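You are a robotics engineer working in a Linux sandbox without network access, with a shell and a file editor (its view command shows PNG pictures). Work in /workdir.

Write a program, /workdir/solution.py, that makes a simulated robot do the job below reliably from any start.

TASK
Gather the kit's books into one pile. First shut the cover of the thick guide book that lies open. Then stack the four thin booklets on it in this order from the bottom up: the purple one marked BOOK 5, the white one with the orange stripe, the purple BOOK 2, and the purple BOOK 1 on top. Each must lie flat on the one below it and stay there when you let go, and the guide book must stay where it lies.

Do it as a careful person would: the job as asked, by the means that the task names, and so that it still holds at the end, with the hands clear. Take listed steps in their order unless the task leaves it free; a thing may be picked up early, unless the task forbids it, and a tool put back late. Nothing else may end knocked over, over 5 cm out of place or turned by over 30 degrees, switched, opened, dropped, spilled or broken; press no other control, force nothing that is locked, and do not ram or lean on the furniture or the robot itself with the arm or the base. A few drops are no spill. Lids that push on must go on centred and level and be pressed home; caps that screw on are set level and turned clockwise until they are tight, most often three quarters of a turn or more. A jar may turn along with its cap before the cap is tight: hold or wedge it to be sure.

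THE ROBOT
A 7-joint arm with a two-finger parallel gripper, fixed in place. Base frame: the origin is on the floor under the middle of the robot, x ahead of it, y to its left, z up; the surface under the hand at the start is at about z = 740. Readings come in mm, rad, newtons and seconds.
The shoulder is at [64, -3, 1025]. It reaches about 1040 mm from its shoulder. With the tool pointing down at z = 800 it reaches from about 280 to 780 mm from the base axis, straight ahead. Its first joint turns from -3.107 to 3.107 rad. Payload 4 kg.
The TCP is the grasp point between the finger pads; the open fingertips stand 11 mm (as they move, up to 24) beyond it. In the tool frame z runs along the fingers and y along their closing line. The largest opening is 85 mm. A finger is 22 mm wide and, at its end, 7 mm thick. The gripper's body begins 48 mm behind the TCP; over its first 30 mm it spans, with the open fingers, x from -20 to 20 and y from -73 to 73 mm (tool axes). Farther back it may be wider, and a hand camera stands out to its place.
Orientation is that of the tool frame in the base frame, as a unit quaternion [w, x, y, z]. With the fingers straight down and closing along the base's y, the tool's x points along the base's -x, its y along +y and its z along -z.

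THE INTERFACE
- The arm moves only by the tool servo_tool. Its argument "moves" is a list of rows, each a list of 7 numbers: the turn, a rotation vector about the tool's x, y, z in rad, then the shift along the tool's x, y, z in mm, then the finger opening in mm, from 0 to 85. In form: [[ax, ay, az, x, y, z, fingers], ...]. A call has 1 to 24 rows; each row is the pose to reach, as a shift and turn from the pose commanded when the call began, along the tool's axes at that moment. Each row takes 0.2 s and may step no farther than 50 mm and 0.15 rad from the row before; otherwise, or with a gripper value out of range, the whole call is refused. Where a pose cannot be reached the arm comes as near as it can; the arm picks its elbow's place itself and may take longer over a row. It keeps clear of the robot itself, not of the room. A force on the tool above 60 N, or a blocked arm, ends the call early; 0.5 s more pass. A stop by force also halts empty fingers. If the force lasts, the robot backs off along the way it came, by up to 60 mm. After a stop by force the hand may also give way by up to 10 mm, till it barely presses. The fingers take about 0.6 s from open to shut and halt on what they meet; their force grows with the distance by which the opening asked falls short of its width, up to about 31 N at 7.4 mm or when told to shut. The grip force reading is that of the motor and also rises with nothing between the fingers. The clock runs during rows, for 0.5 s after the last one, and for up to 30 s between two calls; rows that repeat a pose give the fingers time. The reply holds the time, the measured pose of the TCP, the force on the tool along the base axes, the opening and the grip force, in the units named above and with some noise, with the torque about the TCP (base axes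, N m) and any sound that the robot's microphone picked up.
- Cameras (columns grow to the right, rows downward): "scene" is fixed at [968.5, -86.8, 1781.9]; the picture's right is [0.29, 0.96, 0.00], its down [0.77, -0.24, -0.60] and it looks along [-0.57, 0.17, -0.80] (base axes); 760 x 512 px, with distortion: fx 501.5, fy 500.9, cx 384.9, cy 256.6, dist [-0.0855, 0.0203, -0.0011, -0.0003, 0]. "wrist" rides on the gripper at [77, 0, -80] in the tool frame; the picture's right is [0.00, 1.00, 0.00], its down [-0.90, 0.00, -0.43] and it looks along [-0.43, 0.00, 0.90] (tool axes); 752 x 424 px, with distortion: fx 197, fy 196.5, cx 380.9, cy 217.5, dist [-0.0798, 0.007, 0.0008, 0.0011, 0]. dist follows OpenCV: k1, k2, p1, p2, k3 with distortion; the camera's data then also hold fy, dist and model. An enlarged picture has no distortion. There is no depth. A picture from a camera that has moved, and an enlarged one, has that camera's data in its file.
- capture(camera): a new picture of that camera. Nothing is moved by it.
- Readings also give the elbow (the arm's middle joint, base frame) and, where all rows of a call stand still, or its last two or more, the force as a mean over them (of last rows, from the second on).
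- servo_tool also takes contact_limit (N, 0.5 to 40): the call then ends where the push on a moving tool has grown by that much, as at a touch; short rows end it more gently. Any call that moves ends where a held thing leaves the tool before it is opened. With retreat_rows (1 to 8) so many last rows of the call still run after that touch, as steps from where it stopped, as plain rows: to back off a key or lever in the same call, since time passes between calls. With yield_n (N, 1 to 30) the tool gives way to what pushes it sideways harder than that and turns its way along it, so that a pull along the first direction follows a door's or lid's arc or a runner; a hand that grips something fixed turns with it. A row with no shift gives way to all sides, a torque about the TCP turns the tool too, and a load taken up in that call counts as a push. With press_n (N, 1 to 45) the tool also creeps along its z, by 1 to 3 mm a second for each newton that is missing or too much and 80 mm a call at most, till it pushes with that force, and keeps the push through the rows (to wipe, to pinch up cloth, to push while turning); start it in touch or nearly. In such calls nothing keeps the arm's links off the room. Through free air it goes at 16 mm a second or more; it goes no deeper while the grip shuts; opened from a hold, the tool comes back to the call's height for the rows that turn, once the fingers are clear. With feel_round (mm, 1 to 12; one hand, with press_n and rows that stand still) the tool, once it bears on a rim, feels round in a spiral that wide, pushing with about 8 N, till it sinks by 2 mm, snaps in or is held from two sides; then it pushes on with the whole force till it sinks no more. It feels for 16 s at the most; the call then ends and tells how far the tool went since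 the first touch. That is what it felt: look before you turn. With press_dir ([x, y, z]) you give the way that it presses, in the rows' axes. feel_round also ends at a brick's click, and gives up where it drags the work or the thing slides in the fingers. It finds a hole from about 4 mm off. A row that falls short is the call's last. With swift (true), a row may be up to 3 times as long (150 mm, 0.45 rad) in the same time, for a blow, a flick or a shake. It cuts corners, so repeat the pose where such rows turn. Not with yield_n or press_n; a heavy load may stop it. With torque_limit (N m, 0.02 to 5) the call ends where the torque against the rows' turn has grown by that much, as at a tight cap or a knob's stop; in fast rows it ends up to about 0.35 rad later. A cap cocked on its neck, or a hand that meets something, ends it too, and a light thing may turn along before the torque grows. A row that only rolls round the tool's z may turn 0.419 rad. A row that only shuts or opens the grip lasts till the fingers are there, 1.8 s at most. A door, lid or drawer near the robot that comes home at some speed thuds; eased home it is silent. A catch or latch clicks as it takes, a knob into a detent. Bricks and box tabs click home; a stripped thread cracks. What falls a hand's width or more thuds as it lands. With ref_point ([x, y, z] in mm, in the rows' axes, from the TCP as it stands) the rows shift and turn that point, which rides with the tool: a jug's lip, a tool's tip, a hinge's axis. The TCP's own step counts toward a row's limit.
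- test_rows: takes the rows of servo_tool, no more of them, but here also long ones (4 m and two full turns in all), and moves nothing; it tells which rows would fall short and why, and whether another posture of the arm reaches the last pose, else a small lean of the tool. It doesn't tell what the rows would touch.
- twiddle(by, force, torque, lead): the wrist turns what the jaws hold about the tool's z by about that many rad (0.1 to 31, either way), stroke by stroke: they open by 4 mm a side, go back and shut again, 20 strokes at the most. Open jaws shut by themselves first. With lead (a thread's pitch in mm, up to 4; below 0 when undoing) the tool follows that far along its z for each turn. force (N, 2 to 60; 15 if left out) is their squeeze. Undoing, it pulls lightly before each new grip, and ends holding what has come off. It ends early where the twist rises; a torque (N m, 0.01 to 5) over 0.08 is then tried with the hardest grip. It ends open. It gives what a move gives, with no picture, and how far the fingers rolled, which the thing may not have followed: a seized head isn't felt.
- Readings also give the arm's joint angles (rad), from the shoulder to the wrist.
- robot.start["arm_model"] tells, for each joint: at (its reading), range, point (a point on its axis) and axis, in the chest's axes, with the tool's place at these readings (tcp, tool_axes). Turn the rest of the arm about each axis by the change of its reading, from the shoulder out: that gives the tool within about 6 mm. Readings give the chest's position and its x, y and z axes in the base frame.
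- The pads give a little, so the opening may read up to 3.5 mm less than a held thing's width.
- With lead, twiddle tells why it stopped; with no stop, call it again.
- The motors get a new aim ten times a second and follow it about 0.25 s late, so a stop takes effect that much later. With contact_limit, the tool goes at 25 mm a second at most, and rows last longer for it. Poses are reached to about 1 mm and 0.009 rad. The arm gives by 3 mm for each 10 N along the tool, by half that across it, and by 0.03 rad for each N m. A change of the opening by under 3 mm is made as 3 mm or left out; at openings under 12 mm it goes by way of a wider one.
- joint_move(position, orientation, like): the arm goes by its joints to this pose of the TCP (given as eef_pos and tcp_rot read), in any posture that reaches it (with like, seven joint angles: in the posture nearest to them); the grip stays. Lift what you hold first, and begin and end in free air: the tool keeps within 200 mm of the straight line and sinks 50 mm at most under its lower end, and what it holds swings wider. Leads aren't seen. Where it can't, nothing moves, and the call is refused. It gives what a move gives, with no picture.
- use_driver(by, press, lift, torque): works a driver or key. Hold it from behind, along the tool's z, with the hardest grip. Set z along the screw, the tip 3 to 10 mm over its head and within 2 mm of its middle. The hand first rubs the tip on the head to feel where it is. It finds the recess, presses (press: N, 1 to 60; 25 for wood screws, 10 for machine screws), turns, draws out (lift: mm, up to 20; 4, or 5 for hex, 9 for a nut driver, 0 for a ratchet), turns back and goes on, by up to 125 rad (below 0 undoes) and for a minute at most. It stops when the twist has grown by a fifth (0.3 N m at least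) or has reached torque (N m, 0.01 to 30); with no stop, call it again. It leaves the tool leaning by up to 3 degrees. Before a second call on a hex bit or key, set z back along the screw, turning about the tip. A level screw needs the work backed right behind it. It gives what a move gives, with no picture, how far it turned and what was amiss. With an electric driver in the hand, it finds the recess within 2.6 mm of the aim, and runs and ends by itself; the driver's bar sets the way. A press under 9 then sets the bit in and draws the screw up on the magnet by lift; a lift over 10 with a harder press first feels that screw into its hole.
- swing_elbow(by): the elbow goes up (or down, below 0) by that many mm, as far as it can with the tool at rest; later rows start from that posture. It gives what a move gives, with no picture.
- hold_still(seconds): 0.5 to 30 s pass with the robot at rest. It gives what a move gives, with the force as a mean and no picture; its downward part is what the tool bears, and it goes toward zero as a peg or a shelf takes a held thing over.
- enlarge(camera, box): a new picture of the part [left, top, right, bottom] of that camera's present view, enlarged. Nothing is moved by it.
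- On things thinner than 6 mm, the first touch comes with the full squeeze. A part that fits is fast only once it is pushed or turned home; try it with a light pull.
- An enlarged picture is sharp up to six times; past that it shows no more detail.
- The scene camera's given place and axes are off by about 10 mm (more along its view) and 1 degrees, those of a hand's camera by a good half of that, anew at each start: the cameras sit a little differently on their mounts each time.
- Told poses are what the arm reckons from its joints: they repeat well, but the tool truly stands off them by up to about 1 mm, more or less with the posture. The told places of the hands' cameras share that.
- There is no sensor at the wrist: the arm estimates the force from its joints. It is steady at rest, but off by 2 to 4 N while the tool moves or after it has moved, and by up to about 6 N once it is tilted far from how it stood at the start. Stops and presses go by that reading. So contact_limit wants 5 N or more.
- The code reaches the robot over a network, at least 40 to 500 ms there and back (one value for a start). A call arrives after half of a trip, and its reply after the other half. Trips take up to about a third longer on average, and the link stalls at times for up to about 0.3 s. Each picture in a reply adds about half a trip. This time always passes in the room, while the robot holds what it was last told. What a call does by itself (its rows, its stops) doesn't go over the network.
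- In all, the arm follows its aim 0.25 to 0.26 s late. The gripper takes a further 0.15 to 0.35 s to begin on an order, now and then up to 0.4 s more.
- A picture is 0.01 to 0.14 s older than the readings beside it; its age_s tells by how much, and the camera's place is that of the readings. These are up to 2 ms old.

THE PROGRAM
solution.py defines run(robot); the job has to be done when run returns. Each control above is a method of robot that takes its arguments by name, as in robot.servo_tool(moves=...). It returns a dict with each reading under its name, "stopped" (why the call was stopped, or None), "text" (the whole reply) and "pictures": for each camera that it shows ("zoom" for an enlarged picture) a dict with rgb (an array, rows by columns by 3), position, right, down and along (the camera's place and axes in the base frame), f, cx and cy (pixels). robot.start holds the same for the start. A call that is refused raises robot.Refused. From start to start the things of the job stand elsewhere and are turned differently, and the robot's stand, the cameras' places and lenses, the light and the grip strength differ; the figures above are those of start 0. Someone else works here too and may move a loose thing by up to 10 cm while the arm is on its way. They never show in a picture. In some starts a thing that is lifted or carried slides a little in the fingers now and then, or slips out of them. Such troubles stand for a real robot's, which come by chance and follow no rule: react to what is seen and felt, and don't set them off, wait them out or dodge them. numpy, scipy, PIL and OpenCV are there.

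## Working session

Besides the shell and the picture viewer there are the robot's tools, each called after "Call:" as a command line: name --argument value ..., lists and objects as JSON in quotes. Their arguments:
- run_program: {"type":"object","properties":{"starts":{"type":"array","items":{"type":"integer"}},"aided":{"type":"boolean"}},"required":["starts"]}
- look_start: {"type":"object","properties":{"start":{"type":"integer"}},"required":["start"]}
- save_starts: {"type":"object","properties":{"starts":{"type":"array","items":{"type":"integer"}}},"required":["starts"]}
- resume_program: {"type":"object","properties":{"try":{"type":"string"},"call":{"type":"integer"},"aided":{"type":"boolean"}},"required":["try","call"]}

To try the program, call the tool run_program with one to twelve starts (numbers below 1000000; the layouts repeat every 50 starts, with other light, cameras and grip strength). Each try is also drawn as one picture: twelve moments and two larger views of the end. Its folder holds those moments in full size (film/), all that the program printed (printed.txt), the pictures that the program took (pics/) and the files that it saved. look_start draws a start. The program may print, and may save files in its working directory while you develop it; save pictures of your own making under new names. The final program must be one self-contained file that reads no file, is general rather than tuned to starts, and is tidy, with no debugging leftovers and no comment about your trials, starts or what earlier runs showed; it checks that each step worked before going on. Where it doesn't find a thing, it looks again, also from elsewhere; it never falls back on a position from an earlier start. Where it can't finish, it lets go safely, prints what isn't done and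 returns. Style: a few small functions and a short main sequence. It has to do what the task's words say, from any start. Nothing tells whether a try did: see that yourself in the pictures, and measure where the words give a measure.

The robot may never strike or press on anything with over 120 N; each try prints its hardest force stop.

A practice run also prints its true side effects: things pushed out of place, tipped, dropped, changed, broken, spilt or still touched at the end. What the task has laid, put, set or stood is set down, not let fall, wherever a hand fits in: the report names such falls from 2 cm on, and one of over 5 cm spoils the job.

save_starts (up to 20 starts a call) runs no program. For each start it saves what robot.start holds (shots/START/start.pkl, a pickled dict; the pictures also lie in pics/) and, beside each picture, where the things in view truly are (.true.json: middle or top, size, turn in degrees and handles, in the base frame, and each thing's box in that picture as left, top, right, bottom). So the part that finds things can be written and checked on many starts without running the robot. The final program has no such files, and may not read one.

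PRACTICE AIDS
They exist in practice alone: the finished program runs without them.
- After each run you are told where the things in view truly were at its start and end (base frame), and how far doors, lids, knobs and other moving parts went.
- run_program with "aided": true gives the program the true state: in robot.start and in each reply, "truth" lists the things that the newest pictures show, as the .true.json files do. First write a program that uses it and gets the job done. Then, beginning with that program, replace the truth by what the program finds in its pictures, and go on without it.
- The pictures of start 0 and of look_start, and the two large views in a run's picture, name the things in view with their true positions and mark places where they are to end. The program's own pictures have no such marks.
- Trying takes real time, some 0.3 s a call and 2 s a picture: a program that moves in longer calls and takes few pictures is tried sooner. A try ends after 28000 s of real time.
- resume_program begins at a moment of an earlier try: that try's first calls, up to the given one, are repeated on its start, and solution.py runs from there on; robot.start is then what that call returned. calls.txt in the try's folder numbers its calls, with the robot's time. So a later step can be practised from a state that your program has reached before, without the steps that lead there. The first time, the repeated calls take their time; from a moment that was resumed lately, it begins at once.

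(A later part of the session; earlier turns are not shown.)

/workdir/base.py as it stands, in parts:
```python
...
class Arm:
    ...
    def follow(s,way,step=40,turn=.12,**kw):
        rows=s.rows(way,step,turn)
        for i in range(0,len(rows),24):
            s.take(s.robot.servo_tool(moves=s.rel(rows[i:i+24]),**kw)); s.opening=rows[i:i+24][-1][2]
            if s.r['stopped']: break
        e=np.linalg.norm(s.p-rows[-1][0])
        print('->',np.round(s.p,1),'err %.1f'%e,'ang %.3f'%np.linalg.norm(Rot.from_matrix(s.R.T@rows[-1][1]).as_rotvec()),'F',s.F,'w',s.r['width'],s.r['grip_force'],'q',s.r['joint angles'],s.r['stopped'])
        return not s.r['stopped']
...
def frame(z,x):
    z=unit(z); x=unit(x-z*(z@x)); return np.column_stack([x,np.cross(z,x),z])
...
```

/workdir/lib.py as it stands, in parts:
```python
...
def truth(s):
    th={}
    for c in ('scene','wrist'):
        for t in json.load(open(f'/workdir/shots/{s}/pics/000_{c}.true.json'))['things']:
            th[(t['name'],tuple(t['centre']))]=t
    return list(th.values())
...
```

View /workdir/my/t.png

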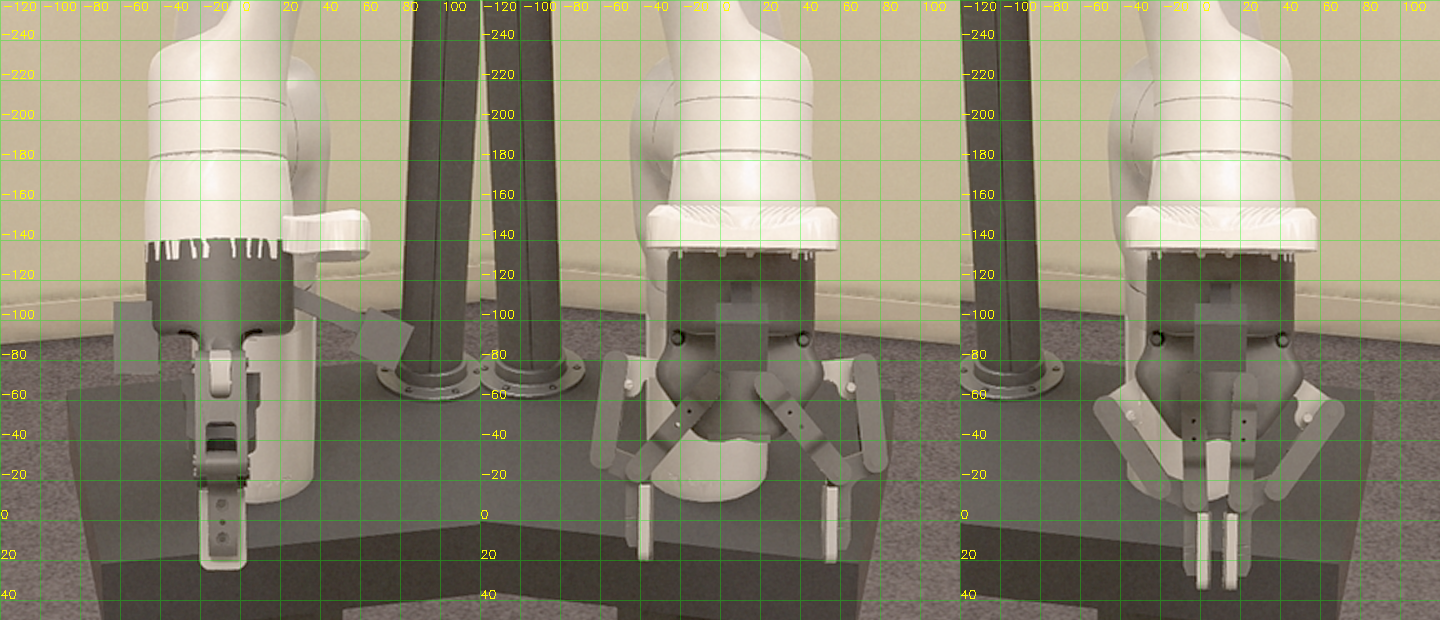

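```bash
cd /workdir; cat > manip.py <<'E'
import itertools
from dataclasses import dataclass, replace

import cv2
import numpy as np
from scipy import ndimage, optimize
from scipy.spatial.transform import Rotation

# Lengths are in mm and angles in rad, in the robot's base frame.
UP = np.array([0.0, 0.0, 1.0])
TABLE = 740.0
BOOKLET = (250.0, 180.0, 6.0)
GUIDE = (297.0, 210.0, 24.0)
ORDER = ("BOOK 5", "white booklet", "BOOK 2", "BOOK 1")

SHOULDER = np.array([60.0, 0.0, 1025.0])
UPPER_ARM, FOREARM, HAND = 421.0, 314.5, 309.5
POSTS = (((60.0, 0.0), 48.0), ((-45.0, 175.0), 28.0))  # the arm's foot and the mast: place, radius
HAND_BALLS = np.array([[0, 0, -100, 50], [0, 0, -200, 45], [0, 0, -310, 58], [84, 0, -100, 22], [55, 0, -155, 40]])

PITCH = np.radians(30)  # slope of a finger that goes under an edge
TILT = np.radians(18)  # slope of a carried booklet
BITE = 25.0  # length of finger under an edge
OVERHANG = 38.0  # of a booklet over the table's edge, where it is taken


class Stuck(Exception):
    """The job cannot go on."""


class Stopped(Exception):
    """A move ended early or fell short."""


# ---------------------------------------------------------------- geometry

def unit(v):
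    return v / np.linalg.norm(v)


def heading(angle):
    return np.array([np.cos(angle), np.sin(angle), 0.0])


def spin(vector):
    return Rotation.from_rotvec(vector).as_matrix()


def turn_between(a, b):
    return Rotation.from_matrix(a.T @ b).as_rotvec()


def wrap(angle, period=2 * np.pi):
    return (angle + period / 2) % period - period / 2


def axes(z, x):
    """Tool axes with the fingers along z and the camera toward x."""
    z = unit(z)
    x = unit(x - z * (z @ x))
    return np.column_stack([x, np.cross(z, x), z])


@dataclass
class Book:
    """A book lying flat: the middle of its top face, and the way its title end points."""
    name: str
    size: tuple
    centre: np.ndarray
    yaw: float

    def half(self, angle):
        """How far the outline reaches from the middle in this direction."""
        return (self.size[0] * abs(np.cos(angle - self.yaw)) + self.size[1] * abs(np.sin(angle - self.yaw))) / 2

    def shifted(self, by):
        return replace(self, centre=self.centre + by)

    def gap(self, other):
        """Free distance between two outlines, below zero where they overlap."""
        normals = [book.yaw + k * np.pi / 2 for book in (self, other) for k in (0, 1)]
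        return max(abs((self.centre - other.centre) @ heading(a)) - self.half(a) - other.half(a) for a in normals)


# ---------------------------------------------------------------- the arm

def posture(p, R):
    """Six joint angles that give this tool pose with the elbow straight up."""
    wrist = p - HAND * R[:, 2] - SHOULDER
    far = np.linalg.norm(wrist)
    bend = np.arccos(np.clip((far**2 - UPPER_ARM**2 - FOREARM**2) / (2 * UPPER_ARM * FOREARM), -1, 1))
    lean = np.arccos(wrist[2] / far) - np.arctan2(FOREARM * np.sin(bend), UPPER_ARM + FOREARM * np.cos(bend))
    swing = np.arctan2(wrist[1], wrist[0])
    forearm = Rotation.from_euler("ZY", [swing, lean + bend]).as_matrix()
    return np.array([swing, lean, bend, *Rotation.from_matrix(forearm.T @ R @ spin(np.pi * UP)).as_euler("ZYZ")])


def tool_pose(q):
    """The inverse of posture()."""
    upper, forearm = Rotation.from_euler("ZY", [[q[0], q[1]], [q[0], q[1] + q[2]]]).as_matrix()
    R = forearm @ Rotation.from_euler("ZYZ", q[3:]).as_matrix() @ spin(np.pi * UP)
    return SHOULDER + UPPER_ARM * upper[:, 2] + FOREARM * forearm[:, 2] + HAND * R[:, 2], R


def clearance(poses):
    """The least room that these poses leave to the ends of the arm's reach and to the robot's own posts."""
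    p, R = np.array([pose[0] for pose in poses]), np.array([pose[1] for pose in poses])
    far = np.linalg.norm(p - HAND * R[:, :, 2] - SHOULDER, axis=1)
    balls = p[:, None, :2] + (HAND_BALLS[:, :3] @ R.transpose(0, 2, 1))[..., :2]
    posts = [(np.linalg.norm(balls - at, axis=2) - HAND_BALLS[:, 3]).min() - radius for at, radius in POSTS]
    return min(far.min() - 250, 725 - far.max(), *posts)


def fingertip(opening):
    """How far the fingertips stand beyond the TCP."""
    return 24 - 57 * (1 - np.sqrt(1 - ((opening / 2 - 5) / 57) ** 2))


def finger_under(point, R, top, opening, bite=BITE):
    """The pose in which the lower finger bears a point, `bite` behind its tip; `top` is roughly the way to the other."""
    across = R[:, 1] * np.sign(R[:, 1] @ top)
    return point + R[:, 2] * (bite - fingertip(opening)) + across * opening / 2, R, opening


def moved(pose, by):
    return pose[0] + by, pose[1], pose[2]


class Arm:
    """Moves the tool through poses (position, axes, opening) in the base frame."""

    def __init__(self, robot):
        self.robot = robot
        self.opening = 85.0
        self.read(robot.start)

    def read(self, reply):
        self.reply = reply
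        self.p = np.array(reply["eef_pos"], float)
        self.R = Rotation.from_quat(reply["tcp_rot"], scalar_first=True).as_matrix()
        return reply

    @property
    def pose(self):
        return self.p, self.R, self.opening

    def follow(self, poses, step=45.0, slack=8.0, **options):
        """Goes straight from pose to pose; raises Stopped where that fails."""
        rows = []
        for (p, R, w), (p1, R1, w1) in zip([self.pose, *poses], poses):
            turn = turn_between(R, R1)
            n = int(max(np.linalg.norm(p1 - p) / step, np.linalg.norm(turn) / 0.13)) + 1
            rows += [(p + (p1 - p) * t, R @ spin(turn * t), w + (w1 - w) * t) for t in np.arange(1, n + 1) / n]
        for first in range(0, len(rows), 24):
            part = rows[first:first + 24]
            moves = [[*turn_between(self.R, R), *(self.R.T @ (p - self.p)), np.clip(w, 0, 85)] for p, R, w in part]
            try:
                reply = self.read(self.robot.servo_tool(moves=np.array(moves).tolist(), **options))
            except self.robot.Refused as refusal:
                raise Stopped(str(refusal)) from None
            self.opening = min(reply["width"], 85.0) if reply["stopped"] else part[-1][2]
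            if reply["stopped"] or np.linalg.norm(self.p - part[-1][0]) > slack:
                raise Stopped(reply["stopped"] or "the arm fell short")

    def travel(self, pose):
        """Crosses free air by way of elbow-up postures, never lower than both ends."""
        begin, end = posture(self.p, self.R), posture(*pose[:2])
        roll = -self.reply["joint angles"][6]
        begin[5] = roll + wrap(begin[5] - roll)
        poses = []
        for t in np.linspace(0, 1, int(np.abs(end - begin).max() / 0.08) + 2)[1:]:
            p, R = tool_pose(begin + (end - begin) * t)
            p[2] = max(p[2], min(self.p[2], pose[0][2]))
            poses.append((p, R, pose[2]))
        self.opening = pose[2]
        self.follow([*poses, pose], slack=15.0)

    def touch_down(self, most):
        """Sinks until the tool meets something; tells whether it did."""
        try:
            self.follow([moved(self.pose, -UP * most)], step=4.0, contact_limit=6.0)
        except Stopped as stop:
            return "force" in str(stop)
        return False

    def rise(self, by):
        """Lifts the empty hand; letting go of what it pressed on may end a call, so it goes on."""
        goal = moved(self.pose, UP * by)
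        for _ in range(3):
            try:
                return self.follow([goal], step=25.0)
            except Stopped:
                continue


# ---------------------------------------------------------------- the guide's cover

def cover_swing(guide, radius, skew):
    """Poses that hook the open cover by its nearer side edge, swing it over and slide out from under it."""
    shut = heading(guide.yaw - np.pi / 2)
    hinge = guide.centre - shut * GUIDE[1] / 2
    out = heading(guide.yaw) * np.sign(heading(guide.yaw) @ (SHOULDER - hinge))
    z = spin(UP * skew) @ -out * np.cos(PITCH) - UP * np.sin(PITCH)

    def bearing(degrees, opening):
        angle = np.radians(degrees)
        along = shut * np.cos(angle) + UP * np.sin(angle)
        top = (UP * np.cos(angle) - shut * np.sin(angle)) * np.sign(np.cos(angle))
        x = np.cross(top, z)
        return finger_under(hinge + out * GUIDE[0] / 2 + radius * along, axes(z, -x * np.sign(x @ along)), top, opening, 20.0)

    hooked = moved(bearing(175, 60), -UP * (7 + 6 * abs(np.tan(skew))))
    before = moved(hooked, -z * 45)
    last = np.degrees(np.arcsin(18 / radius))
    arc = [bearing(a, np.interp(abs(a - 90), [15, 70], [28, 60])) for a in [*range(175, 95, -5), *np.linspace(80, last, 16)]]
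    free = moved(arc[-1], out * 38)
    return [moved(before, UP * 90), before, hooked], arc, [free, moved(free, UP * 100)]


def plan_cover(guide):
    """The swing with the most room, as far from the hinge and as square to the edge as that allows."""
    def merit(choice):
        room = clearance(sum(cover_swing(guide, *choice), []))
        return min(room, 30) + choice[0] / 15 - 12 * abs(choice[1])
    return cover_swing(guide, *max(itertools.product((80, 110, 140, 170), np.radians(range(-40, 41, 10))), key=merit))


# ---------------------------------------------------------------- taking and laying a booklet

@dataclass
class Grip:
    """A hold on a booklet's edge: the edge's inward normal from the booklet's yaw, the place along it, the hand's slant."""
    side: float
    along: float
    slant: float

    def edge_point(self, book, tilt=0.0):
        """Where the finger bears the edge when the booklet is tipped up about the opposite edge."""
        normal = book.yaw + self.side
        depth, left = book.half(normal), heading(normal + np.pi / 2)
        pivot = book.centre - UP * BOOKLET[2] + heading(normal) * depth
        return pivot + left * self.along - spin(left * tilt) @ heading(normal) * 2 * depth

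    def pose(self, book, share, opening):
        """From a sloping finger under the flat booklet (share 0) to pads in the tipped booklet's plane (share 1)."""
        normal = book.yaw + self.side
        aim = normal + self.slant
        flat = axes(heading(aim), heading(aim + np.copysign(np.pi / 2, self.slant)))
        sloping = spin(heading(aim + np.pi / 2) * PITCH) @ flat
        tipped = spin(heading(normal + np.pi / 2) * TILT) @ flat
        R = sloping @ spin(turn_between(sloping, tipped) * share)
        corner = 11 * abs(np.tan(self.slant)) * np.sin(PITCH) * (1 - share)
        return finger_under(self.edge_point(book, TILT * share) - UP * corner, R, UP, opening)

    def approach(self, book):
        under = moved(self.pose(book, 0, 85), -UP * 6)
        before = moved(under, -under[1][:, 2] * 60)
        return [moved(before, UP * 90), before, under]

    def carry(self, book, goal):
        """Up, across at a little more than the pile's height, and down until the low edge stands on the pile."""
        high = goal.centre[2] + 22
        poses = [self.pose(book, 1, 0)]
        for t in np.linspace(0, 1, 7):
            centre = book.centre + (goal.centre - book.centre) * t
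            here = replace(book, centre=np.array([*centre[:2], high]), yaw=book.yaw + (goal.yaw - book.yaw) * t)
            poses.append(self.pose(here, 1, 0))
        return [*poses, self.pose(goal, 1, 0)]

    def release(self, goal):
        """Lowers the held edge on the opening finger, and draws the finger out just above the pile."""
        tip_height = BITE * np.sin(PITCH) + 8
        low = moved(finger_under(self.edge_point(goal), self.pose(goal, 0, 85)[1], UP, 85), UP * tip_height)
        free = moved(low, -heading(goal.yaw + self.side) * (BITE + 12))
        return [self.pose(goal, 0.95, 25), self.pose(goal, 0.65, 60), low], [free, moved(free, UP * 100)]


def free_to_slide(book, shift, others):
    """Whether the booklet can slide that way without coming up against another book."""
    return all(book.shifted(shift * t).gap(other) >= min(book.gap(other) - 1, 12)
               for other in others for t in np.linspace(0, 1, 12))


def plan_move(book, pile, others, edge):
    """Chooses where to slide the booklet first, how to hold it, and how it is to lie on the pile."""
    side = wrap(-book.yaw) - wrap(-book.yaw, np.pi / 2)
    width = book.half(book.yaw + side + np.pi / 2)
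    square = wrap(pile.yaw - book.yaw, np.pi / 2)
    best, best_merit = None, -np.inf
    for along, sideways in itertools.product(np.linspace(-1, 1, 5) * (width - 32), range(-900, 201, 25)):
        outward = edge - OVERHANG - Grip(side, along, 0).edge_point(book)[0]
        shift = np.array([0.0 if -5 < outward < 25 else outward, sideways, 0.0])
        there = book.shifted(shift)
        if there.centre[0] < edge + 30 or there.centre[1] > max(book.centre[1], 450):
            continue
        if not free_to_slide(book, shift, [pile, *others]):
            continue
        for slant, quarter in itertools.product(np.radians([-48, -35, -20, -5, 5, 20, 35, 48]), (-1, 0, 1)):
            grip = Grip(side, along, slant)
            goal = replace(book, centre=pile.centre + UP * BOOKLET[2], yaw=book.yaw + square + quarter * np.pi / 2)
            crosswise = abs(wrap(goal.yaw - pile.yaw, np.pi)) > 1
            cost = 22 * crosswise + 6 * shift.any() + abs(along) / 20 + 5 * abs(slant) + abs(there.centre[1] - pile.centre[1]) / 60
            if 30 - cost <= best_merit:
                continue
            room = clearance([*grip.approach(there), *grip.carry(there, goal), *sum(grip.release(goal), [])])
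            merit = min(room, 30) - cost
            if room > 0 and merit > best_merit:
                best, best_merit = (shift, grip, goal), merit
    if best is None:
        raise Stuck(f"no way to take the {book.name}")
    return best
E
cat > offl.py <<'E'
import time,sys
from manip import *
import lib
def world(T):
    g=[t for t in T if t['name']=='assembly guide book'][0]; cov=[t for t in T if t['name']=='guide book cover'][0]
    u=np.array(g['centre'])-cov['pivot']
    guide=Book('guide',GUIDE,np.array([*g['centre'][:2],764.]),np.radians(g['yaw'])+np.pi/2)
    B=sorted([t for t in T if t['name']=='plan booklet'],key=lambda t:t['centre'][1])
    books=[Book(n,BOOKLET,np.array([*t['centre'][:2],746.]),np.radians(t['yaw'])-np.pi/2) for n,t in zip(ORDER,B)]
    xs=[b.centre[0] for b in books if b.centre[0] in (390,440,490) and abs(wrap(b.yaw-np.pi))<1e-3]
    return guide,books,xs[-1]-110
if __name__=='__main__':
  for s in range(40):
    guide,books,edge=world(lib.truth(s))
    t0=time.time()
    def merit(choice):
        room = clearance(sum(cover_swing(guide, *choice), []))
        return min(room, 30) + choice[0] / 15 - 12 * abs(choice[1])
    ch=max(itertools.product((80, 110, 140, 170), np.radians(range(-40, 41, 10))), key=merit)
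    o=f'{s} e{edge:.0f} cov r{ch[0]} sk{np.degrees(ch[1]):.0f} m{clearance(sum(cover_swing(guide,*ch),[])):.0f} |'
    pile=guide
    for i,b in enumerate(books):
        try:
            sh,g,goal=plan_move(b,pile,books[i+1:],edge); th=b.shifted(sh)
            room = clearance([*g.approach(th), *g.carry(th, goal), *sum(g.release(goal), [])])
            o+=f" y{th.centre[1]:.0f}({sh[1]:.0f}) s{g.along:.0f} g{np.degrees(g.slant):.0f} t{np.degrees(goal.yaw-b.yaw):.0f}{'X' if abs(wrap(goal.yaw - pile.yaw, np.pi)) > 1 else ''} m{room:.0f} |"
        except Stuck: o+=' NONE |'
        pile=pile.shifted(UP*6)
    print(o,'%.0fs'%(time.time()-t0),flush=True)
E
python3 offl.py
```

```text
0 e280 cov r80 sk-40 m34 | y122(50) s29 g-48 t-98 m50 | y290(-50) s0 g-5 t-89 m45 | y280(-250) s0 g-5 t-89 m41 | y270(-450) s0 g-5 t-89 m34 | 22s
1 e330 cov r140 sk10 m40 | y-54(-25) s-29 g48 t-2 m51 | y214(-50) s0 g-5 t-82X m48 | y-45(-525) s-29 g48 t0 m33 | y-55(-725) s-29 g48 t0 m41 | 15s
2 e380 cov r80 sk0 m42 | y111(50) s0 g-35 t-90X m35 | y265(-75) s0 g-5 t-91 m40 | y255(-275) s0 g-5 t-91 m30 | y270(-450) s0 g-5 t-91 m45 | 12s
3 e330 cov r140 sk10 m40 | y0(0) s0 g48 t-15X m37 | y-60(-350) s-29 g48 t0 m46 | y-45(-525) s-29 g48 t0 m33 | y-55(-725) s-29 g48 t0 m41 | 8s
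4 e380 cov r140 sk0 m43 | y-110(-50) s0 g48 t0 m80 | y-98(-300) s0 g48 t3 m54 | y-86(-500) s0 g48 t1 m55 | y-105(-725) s0 g48 t0 m76 | 6s
5 e330 cov r140 sk10 m40 | y-60(-50) s-29 g48 t0 m46 | y195(-50) s0 g-20 t-92 m33 | y-45(-525) s-29 g48 t0 m33 | y-55(-725) s-29 g48 t0 m41 | 10s
6 e330 cov r140 sk10 m40 | y-60(-50) s-29 g48 t0 m46 | y-43(-300) s0 g48 t-5 m31 | y-45(-525) s-29 g48 t0 m33 | y-55(-725) s-29 g48 t0 m41 | 8s
7 e380 cov r140 sk-40 m34 | y33(0) s-93 g48 t12 m26 | y265(-25) s0 g-5 t-78 m40 | y255(-225) s0 g-5 t-78 m30 | y270(-400) s0 g-5 t-78 m45 | 16s
8 e380 cov r140 sk10 m37 | y0(-25) s0 g35 t-19X m34 | y-60(-350) s0 g48 t0 m37 | y-45(-525) s-29 g48 t0 m50 | y-55(-725) s0 g48 t0 m32 | 8s
9 e380 cov r140 sk0 m43 | y-64(-50) s0 g48 t1X m35 | y-110(-350) s0 g48 t0 m80 | y-95(-525) s0 g48 t0 m67 | y-105(-725) s0 g48 t0 m76 | 9s
10 e280 cov r110 sk0 m36 | y-60(-50) s-29 g48 t0 m37 | y-58(-300) s-29 g48 t0 m35 | y-45(-525) s-58 g48 t0 m50 | y-55(-725) s-29 g48 t0 m33 | 10s
11 e330 cov r140 sk20 m30 | y15(0) s-58 g48 t-8 m46 | y10(-250) s-29 g48 t-11 m40 | y5(-525) s-58 g48 t0 m14 | y-5(-725) s-58 g48 t0 m23 | 20s
12 e280 cov r80 sk-40 m39 | y-76(-25) s0 g48 t-1 m51 | y198(0) s0 g-20 t-80 m34 | y130(-300) s0 g-35 t-82 m37 | y220(-400) s0 g-20 t-82 m35 | 25s
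13 e280 cov r110 sk-40 m31 | y66(100) s0 g-35 t-78 m41 | y290(0) s0 g-5 t-91 m38 | y280(-200) s0 g-5 t-91 m34 | y288(-425) s0 g-5 t-93 m31 | 26s
14 e380 cov r140 sk10 m37 | y51(50) s0 g-48 t-92 m17 | y-60(-350) s0 g48 t0 m37 | y-45(-525) s-29 g48 t0 m50 | y-55(-725) s0 g48 t0 m32 | 12s
15 e330 cov r140 sk10 m40 | y-42(-50) s-29 g48 t0 m30 | y-60(-350) s-29 g48 t0 m46 | y-45(-525) s-29 g48 t0 m33 | y-55(-725) s-29 g48 t0 m41 | 10s
16 e330 cov r140 sk20 m30 | y-10(-50) s-58 g48 t0 m27 | y246(-50) s0 g-5 t-86 m48 | y5(-525) s-58 g48 t0 m14 | y-5(-725) s-58 g48 t0 m23 | 23s
17 e280 cov r110 sk0 m36 | y5(0) s-46 g48 t-14X m38 | y-60(-350) s-29 g48 t0 m37 | y-45(-525) s-58 g48 t0 m50 | y-55(-725) s-29 g48 t0 m33 | 10s
18 e280 cov r140 sk0 m53 | y-110(-50) s0 g48 t0 m55 | y181(0) s0 g-35 t-97 m46 | y-95(-525) s0 g48 t0 m43 | y-88(-725) s-29 g48 t4 m44 | 10s
19 e380 cov r110 sk-10 m40 | y58(100) s0 g-48 t-92 m45 | y223(-50) s0 g-20 t-99 m36 | y255(-225) s0 g-5 t-94 m30 | y270(-400) s0 g-5 t-94 m45 | 29s
20 e330 cov r140 sk10 m40 | y41(25) s46 g-48 t-90 m44 | y-60(-350) s-29 g48 t0 m46 | y-45(-525) s-29 g48 t0 m33 | y-55(-725) s-29 g48 t0 m41 | 11s
21 e280 cov r110 sk0 m36 | y62(100) s0 g-48 t-81X m45 | y-60(-350) s-29 g48 t0 m37 | y-45(-525) s-58 g48 t0 m50 | y-55(-725) s-29 g48 t0 m33 | 13s
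22 e380 cov r140 sk0 m43 | y-88(0) s-29 g48 t8 m40 | y-110(-350) s0 g48 t0 m80 | y-95(-525) s0 g48 t0 m67 | y-105(-725) s0 g48 t0 m76 | 7s
23 e330 cov r140 sk20 m30 | y-10(-50) s-58 g48 t0 m27 | y5(-275) s-58 g48 t-6 m44 | y5(-525) s-58 g48 t0 m14 | y-5(-725) s-58 g48 t0 m23 | 23s
24 e330 cov r80 sk-20 m32 | y-38(0) s-47 g48 t1 m55 | y265(-25) s0 g-5 t-86 m31 | y180(-300) s0 g-20 t-86 m30 | y270(-400) s0 g-5 t-86 m31 | 24s
25 e280 cov r140 sk20 m37 | y0(-100) s-58 g48 t-4 m28 | y-10(-350) s-58 g48 t0 m18 | y280(-250) s0 g-5 t-90X m44 | y-5(-725) s-58 g48 t0 m14 | 36s
26 e330 cov r140 sk10 m40 | y-60(-50) s-29 g48 t0 m46 | y178(-50) s0 g-5 t-78X m41 | y-45(-525) s-29 g48 t0 m33 | y-55(-725) s-29 g48 t0 m41 | 13s
27 e280 cov r80 sk-20 m52 | y65(25) s29 g-48 t-88 m42 | y309(25) s0 g-5 t-91 m51 | y280(-250) s0 g-5 t-88 m44 | y328(-425) s0 g-5 t-94 m49 | 14s
28 e380 cov r140 sk10 m37 | y41(25) s0 g-35 t-77 m38 | y-60(-350) s0 g48 t0 m37 | y-45(-525) s-29 g48 t0 m50 | y-55(-725) s0 g48 t0 m32 | 8s
29 e380 cov r140 sk0 m50 | y-285(-25) s0 g48 t-102 m53 | y-237(-225) s0 g5 t-19 m58 | y-295(-525) s0 g48 t-102 m51 | y-280(-700) s0 g48 t-102 m46 | 10s
30 e280 cov r140 sk0 m53 | y-55(0) s0 g48 t-13X m46 | y-110(-350) s0 g48 t0 m55 | y-95(-525) s0 g48 t0 m43 | y-105(-725) s0 g48 t0 m52 | 6s
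31 e330 cov r170 sk-10 m35 | y21(0) s-29 g48 t-23X m31 | y244(-25) s0 g-5 t-100 m35 | y255(-225) s0 g-5 t-102 m31 | y270(-400) s0 g-5 t-102 m45 | 13s
32 e330 cov r140 sk10 m40 | y-47(-25) s-58 g48 t5 m34 | y-60(-350) s-29 g48 t0 m46 | y-45(-525) s-29 g48 t0 m33 | y-55(-725) s-29 g48 t0 m41 | 10s
33 e330 cov r140 sk10 m40 | y7(0) s0 g48 t-15X m31 | y-60(-350) s-29 g48 t0 m46 | y-45(-525) s-29 g48 t0 m33 | y-55(-725) s-29 g48 t0 m41 | 9s
34 e280 cov r140 sk20 m37 | y-10(-50) s-58 g48 t0 m18 | y289(0) s0 g-5 t-93 m33 | y280(-250) s0 g-5 t-90X m44 | y-5(-725) s-58 g48 t0 m14 | 26s
35 e280 cov r110 sk0 m36 | y64(25) s0 g-35 t-79X m30 | y-60(-350) s-29 g48 t0 m37 | y-45(-525) s-58 g48 t0 m50 | y-55(-725) s-29 g48 t0 m33 | 10s
36 e280 cov r110 sk0 m36 | y52(50) s0 g-35 t-73X m44 | y-60(-350) s-29 g48 t0 m37 | y-45(-525) s-58 g48 t0 m50 | y-55(-725) s-29 g48 t0 m33 | 10s
37 e280 cov r110 sk0 m36 | y36(25) s93 g-48 t-104 m11 | y-60(-350) s-29 g48 t0 m37 | y-45(-525) s-58 g48 t0 m50 | y-55(-725) s-29 g48 t0 m33 | 10s
38 e330 cov r140 sk0 m47 | y-110(-50) s0 g48 t0 m65 | y-88(-300) s-29 g48 t6 m40 | y-95(-525) s0 g48 t0 m51 | y-105(-725) s0 g48 t0 m60 | 7s
39 e280 cov r80 sk-10 m35 | y131(0) s0 g-48 t-95 m47 | y290(-50) s0 g-5 t-89 m54 | y280(-250) s0 g-5 t-89 m44 | y270(-450) s0 g-5 t-89 m34 | 14s
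```

```bash
cd /workdir; ls; cat manip.py
```

```text
__pycache__
base.py
lib.py
manip.py
mont.py
my
offl.py
pics
runs
shots
solution.py
start0
summ.py
import itertools
from dataclasses import dataclass, replace

import cv2
import numpy as np
from scipy import ndimage, optimize
from scipy.spatial.transform import Rotation

# Lengths are in mm and angles in rad, in the robot's base frame.
UP = np.array([0.0, 0.0, 1.0])
TABLE = 740.0
BOOKLET = (250.0, 180.0, 6.0)
GUIDE = (297.0, 210.0, 24.0)
ORDER = ("BOOK 5", "white booklet", "BOOK 2", "BOOK 1")

SHOULDER = np.array([60.0, 0.0, 1025.0])
UPPER_ARM, FOREARM, HAND = 421.0, 314.5, 309.5
POSTS = (((60.0, 0.0), 48.0), ((-45.0, 175.0), 28.0))  # the arm's foot and the mast: place, radius
HAND_BALLS = np.array([[0, 0, -100, 50], [0, 0, -200, 45], [0, 0, -310, 58], [84, 0, -100, 22], [55, 0, -155, 40]])

PITCH = np.radians(30)  # slope of a finger that goes under an edge
TILT = np.radians(18)  # slope of a carried booklet
BITE = 25.0  # length of finger under an edge
OVERHANG = 38.0  # of a booklet over the table's edge, where it is taken


class Stuck(Exception):
    """The job cannot go on."""


class Stopped(Exception):
    """A move ended early or fell short."""


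# ---------------------------------------------------------------- geometry

def unit(v):
    return v / np.linalg.norm(v)


def heading(angle):
    return np.array([np.cos(angle), np.sin(angle), 0.0])


def spin(vector):
    return Rotation.from_rotvec(vector).as_matrix()


def turn_between(a, b):
    return Rotation.from_matrix(a.T @ b).as_rotvec()


def wrap(angle, period=2 * np.pi):
    return (angle + period / 2) % period - period / 2


def axes(z, x):
    """Tool axes with the fingers along z and the camera toward x."""
    z = unit(z)
    x = unit(x - z * (z @ x))
    return np.column_stack([x, np.cross(z, x), z])


@dataclass
class Book:
    """A book lying flat: the middle of its top face, and the way its title end points."""
    name: str
    size: tuple
    centre: np.ndarray
    yaw: float

    def half(self, angle):
        """How far the outline reaches from the middle in this direction."""
        return (self.size[0] * abs(np.cos(angle - self.yaw)) + self.size[1] * abs(np.sin(angle - self.yaw))) / 2

    def shifted(self, by):
        return replace(self, centre=self.centre + by)

    def gap(self, other):
        """Free distance between two outlines, below zero where they overlap."""
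        normals = [book.yaw + k * np.pi / 2 for book in (self, other) for k in (0, 1)]
        return max(abs((self.centre - other.centre) @ heading(a)) - self.half(a) - other.half(a) for a in normals)


# ---------------------------------------------------------------- the arm

def posture(p, R):
    """Six joint angles that give this tool pose with the elbow straight up."""
    wrist = p - HAND * R[:, 2] - SHOULDER
    far = np.linalg.norm(wrist)
    bend = np.arccos(np.clip((far**2 - UPPER_ARM**2 - FOREARM**2) / (2 * UPPER_ARM * FOREARM), -1, 1))
    lean = np.arccos(wrist[2] / far) - np.arctan2(FOREARM * np.sin(bend), UPPER_ARM + FOREARM * np.cos(bend))
    swing = np.arctan2(wrist[1], wrist[0])
    forearm = Rotation.from_euler("ZY", [swing, lean + bend]).as_matrix()
    return np.array([swing, lean, bend, *Rotation.from_matrix(forearm.T @ R @ spin(np.pi * UP)).as_euler("ZYZ")])


def tool_pose(q):
    """The inverse of posture()."""
    upper, forearm = Rotation.from_euler("ZY", [[q[0], q[1]], [q[0], q[1] + q[2]]]).as_matrix()
    R = forearm @ Rotation.from_euler("ZYZ", q[3:]).as_matrix() @ spin(np.pi * UP)
    return SHOULDER + UPPER_ARM * upper[:, 2] + FOREARM * forearm[:, 2] + HAND * R[:, 2], R


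def clearance(poses):
    """The least room that these poses leave to the ends of the arm's reach and to the robot's own posts."""
    p, R = np.array([pose[0] for pose in poses]), np.array([pose[1] for pose in poses])
    far = np.linalg.norm(p - HAND * R[:, :, 2] - SHOULDER, axis=1)
    balls = p[:, None, :2] + (HAND_BALLS[:, :3] @ R.transpose(0, 2, 1))[..., :2]
    posts = [(np.linalg.norm(balls - at, axis=2) - HAND_BALLS[:, 3]).min() - radius for at, radius in POSTS]
    return min(far.min() - 250, 725 - far.max(), *posts)


def fingertip(opening):
    """How far the fingertips stand beyond the TCP."""
    return 24 - 57 * (1 - np.sqrt(1 - ((opening / 2 - 5) / 57) ** 2))


def finger_under(point, R, top, opening, bite=BITE):
    """The pose in which the lower finger bears a point, `bite` behind its tip; `top` is roughly the way to the other."""
    across = R[:, 1] * np.sign(R[:, 1] @ top)
    return point + R[:, 2] * (bite - fingertip(opening)) + across * opening / 2, R, opening


def moved(pose, by):
    return pose[0] + by, pose[1], pose[2]


class Arm:
    """Moves the tool through poses (position, axes, opening) in the base frame."""

    def __init__(self, robot):
        self.robot = robot
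        self.opening = 85.0
        self.read(robot.start)

    def read(self, reply):
        self.reply = reply
        self.p = np.array(reply["eef_pos"], float)
        self.R = Rotation.from_quat(reply["tcp_rot"], scalar_first=True).as_matrix()
        return reply

    @property
    def pose(self):
        return self.p, self.R, self.opening

    def follow(self, poses, step=45.0, slack=8.0, **options):
        """Goes straight from pose to pose; raises Stopped where that fails."""
        rows = []
        for (p, R, w), (p1, R1, w1) in zip([self.pose, *poses], poses):
            turn = turn_between(R, R1)
            n = int(max(np.linalg.norm(p1 - p) / step, np.linalg.norm(turn) / 0.13)) + 1
            rows += [(p + (p1 - p) * t, R @ spin(turn * t), w + (w1 - w) * t) for t in np.arange(1, n + 1) / n]
        for first in range(0, len(rows), 24):
            part = rows[first:first + 24]
            moves = [[*turn_between(self.R, R), *(self.R.T @ (p - self.p)), np.clip(w, 0, 85)] for p, R, w in part]
            try:
                reply = self.read(self.robot.servo_tool(moves=np.array(moves).tolist(), **options))
            except self.robot.Refused as refusal:
                raise Stopped(str(refusal)) from None
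            self.opening = min(reply["width"], 85.0) if reply["stopped"] else part[-1][2]
            if reply["stopped"] or np.linalg.norm(self.p - part[-1][0]) > slack:
                raise Stopped(reply["stopped"] or "the arm fell short")

    def travel(self, pose):
        """Crosses free air by way of elbow-up postures, never lower than both ends."""
        begin, end = posture(self.p, self.R), posture(*pose[:2])
        roll = -self.reply["joint angles"][6]
        begin[5] = roll + wrap(begin[5] - roll)
        poses = []
        for t in np.linspace(0, 1, int(np.abs(end - begin).max() / 0.08) + 2)[1:]:
            p, R = tool_pose(begin + (end - begin) * t)
            p[2] = max(p[2], min(self.p[2], pose[0][2]))
            poses.append((p, R, pose[2]))
        self.opening = pose[2]
        self.follow([*poses, pose], slack=15.0)

    def touch_down(self, most):
        """Sinks until the tool meets something; tells whether it did."""
        try:
            self.follow([moved(self.pose, -UP * most)], step=4.0, contact_limit=6.0)
        except Stopped as stop:
            return "force" in str(stop)
        return False

    def rise(self, by):
        """Lifts the empty hand; letting go of what it pressed on may end a call, so it goes on."""
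        goal = moved(self.pose, UP * by)
        for _ in range(3):
            try:
                return self.follow([goal], step=25.0)
            except Stopped:
                continue


# ---------------------------------------------------------------- the guide's cover

def cover_swing(guide, radius, skew):
    """Poses that hook the open cover by its nearer side edge, swing it over and slide out from under it."""
    shut = heading(guide.yaw - np.pi / 2)
    hinge = guide.centre - shut * GUIDE[1] / 2
    out = heading(guide.yaw) * np.sign(heading(guide.yaw) @ (SHOULDER - hinge))
    z = spin(UP * skew) @ -out * np.cos(PITCH) - UP * np.sin(PITCH)

    def bearing(degrees, opening):
        angle = np.radians(degrees)
        along = shut * np.cos(angle) + UP * np.sin(angle)
        top = (UP * np.cos(angle) - shut * np.sin(angle)) * np.sign(np.cos(angle))
        x = np.cross(top, z)
        return finger_under(hinge + out * GUIDE[0] / 2 + radius * along, axes(z, -x * np.sign(x @ along)), top, opening, 20.0)

    hooked = moved(bearing(175, 60), -UP * (7 + 6 * abs(np.tan(skew))))
    before = moved(hooked, -z * 45)
    last = np.degrees(np.arcsin(18 / radius))
    arc = [bearing(a, np.interp(abs(a - 90), [15, 70], [28, 60])) for a in [*range(175, 95, -5), *np.linspace(80, last, 16)]]
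    free = moved(arc[-1], out * 38)
    return [moved(before, UP * 90), before, hooked], arc, [free, moved(free, UP * 100)]


def plan_cover(guide):
    """The swing with the most room, as far from the hinge and as square to the edge as that allows."""
    def merit(choice):
        room = clearance(sum(cover_swing(guide, *choice), []))
        return min(room, 30) + choice[0] / 15 - 12 * abs(choice[1])
    return cover_swing(guide, *max(itertools.product((80, 110, 140, 170), np.radians(range(-40, 41, 10))), key=merit))


# ---------------------------------------------------------------- taking and laying a booklet

@dataclass
class Grip:
    """A hold on a booklet's edge: the edge's inward normal from the booklet's yaw, the place along it, the hand's slant."""
    side: float
    along: float
    slant: float

    def edge_point(self, book, tilt=0.0):
        """Where the finger bears the edge when the booklet is tipped up about the opposite edge."""
        normal = book.yaw + self.side
        depth, left = book.half(normal), heading(normal + np.pi / 2)
        pivot = book.centre - UP * BOOKLET[2] + heading(normal) * depth
        return pivot + left * self.along - spin(left * tilt) @ heading(normal) * 2 * depth

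    def pose(self, book, share, opening):
        """From a sloping finger under the flat booklet (share 0) to pads in the tipped booklet's plane (share 1)."""
        normal = book.yaw + self.side
        aim = normal + self.slant
        flat = axes(heading(aim), heading(aim + np.copysign(np.pi / 2, self.slant)))
        sloping = spin(heading(aim + np.pi / 2) * PITCH) @ flat
        tipped = spin(heading(normal + np.pi / 2) * TILT) @ flat
        R = sloping @ spin(turn_between(sloping, tipped) * share)
        corner = 11 * abs(np.tan(self.slant)) * np.sin(PITCH) * (1 - share)
        return finger_under(self.edge_point(book, TILT * share) - UP * corner, R, UP, opening)

    def approach(self, book):
        under = moved(self.pose(book, 0, 85), -UP * 6)
        before = moved(under, -under[1][:, 2] * 60)
        return [moved(before, UP * 90), before, under]

    def carry(self, book, goal):
        """Up, across at a little more than the pile's height, and down until the low edge stands on the pile."""
        high = goal.centre[2] + 22
        poses = [self.pose(book, 1, 0)]
        for t in np.linspace(0, 1, 7):
            centre = book.centre + (goal.centre - book.centre) * t
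            here = replace(book, centre=np.array([*centre[:2], high]), yaw=book.yaw + (goal.yaw - book.yaw) * t)
            poses.append(self.pose(here, 1, 0))
        return [*poses, self.pose(goal, 1, 0)]

    def release(self, goal):
        """Lowers the held edge on the opening finger, and draws the finger out just above the pile."""
        tip_height = BITE * np.sin(PITCH) + 8
        low = moved(finger_under(self.edge_point(goal), self.pose(goal, 0, 85)[1], UP, 85), UP * tip_height)
        free = moved(low, -heading(goal.yaw + self.side) * (BITE + 12))
        return [self.pose(goal, 0.95, 25), self.pose(goal, 0.65, 60), low], [free, moved(free, UP * 100)]


def free_to_slide(book, shift, others):
    """Whether the booklet can slide that way without coming up against another book."""
    return all(book.shifted(shift * t).gap(other) >= min(book.gap(other) - 1, 12)
               for other in others for t in np.linspace(0, 1, 12))


def plan_move(book, pile, others, edge):
    """Chooses where to slide the booklet first, how to hold it, and how it is to lie on the pile."""
    side = wrap(-book.yaw) - wrap(-book.yaw, np.pi / 2)
    width = book.half(book.yaw + side + np.pi / 2)
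    square = wrap(pile.yaw - book.yaw, np.pi / 2)
    best, best_merit = None, -np.inf
    for along, sideways in itertools.product(np.linspace(-1, 1, 5) * (width - 32), range(-900, 201, 25)):
        outward = edge - OVERHANG - Grip(side, along, 0).edge_point(book)[0]
        shift = np.array([0.0 if -5 < outward < 25 else outward, sideways, 0.0])
        there = book.shifted(shift)
        if there.centre[0] < edge + 30 or there.centre[1] > max(book.centre[1], 450):
            continue
        if not free_to_slide(book, shift, [pile, *others]):
            continue
        for slant, quarter in itertools.product(np.radians([-48, -35, -20, -5, 5, 20, 35, 48]), (-1, 0, 1)):
            grip = Grip(side, along, slant)
            goal = replace(book, centre=pile.centre + UP * BOOKLET[2], yaw=book.yaw + square + quarter * np.pi / 2)
            crosswise = abs(wrap(goal.yaw - pile.yaw, np.pi)) > 1
            cost = 22 * crosswise + 6 * shift.any() + abs(along) / 20 + 5 * abs(slant) + abs(there.centre[1] - pile.centre[1]) / 60
            if 30 - cost <= best_merit:
                continue
            room = clearance([*grip.approach(there), *grip.carry(there, goal), *sum(grip.release(goal), [])])
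            merit = min(room, 30) - cost
            if room > 0 and merit > best_merit:
                best, best_merit = (shift, grip, goal), merit
    if best is None:
        raise Stuck(f"no way to take the {book.name}")
    return best
```

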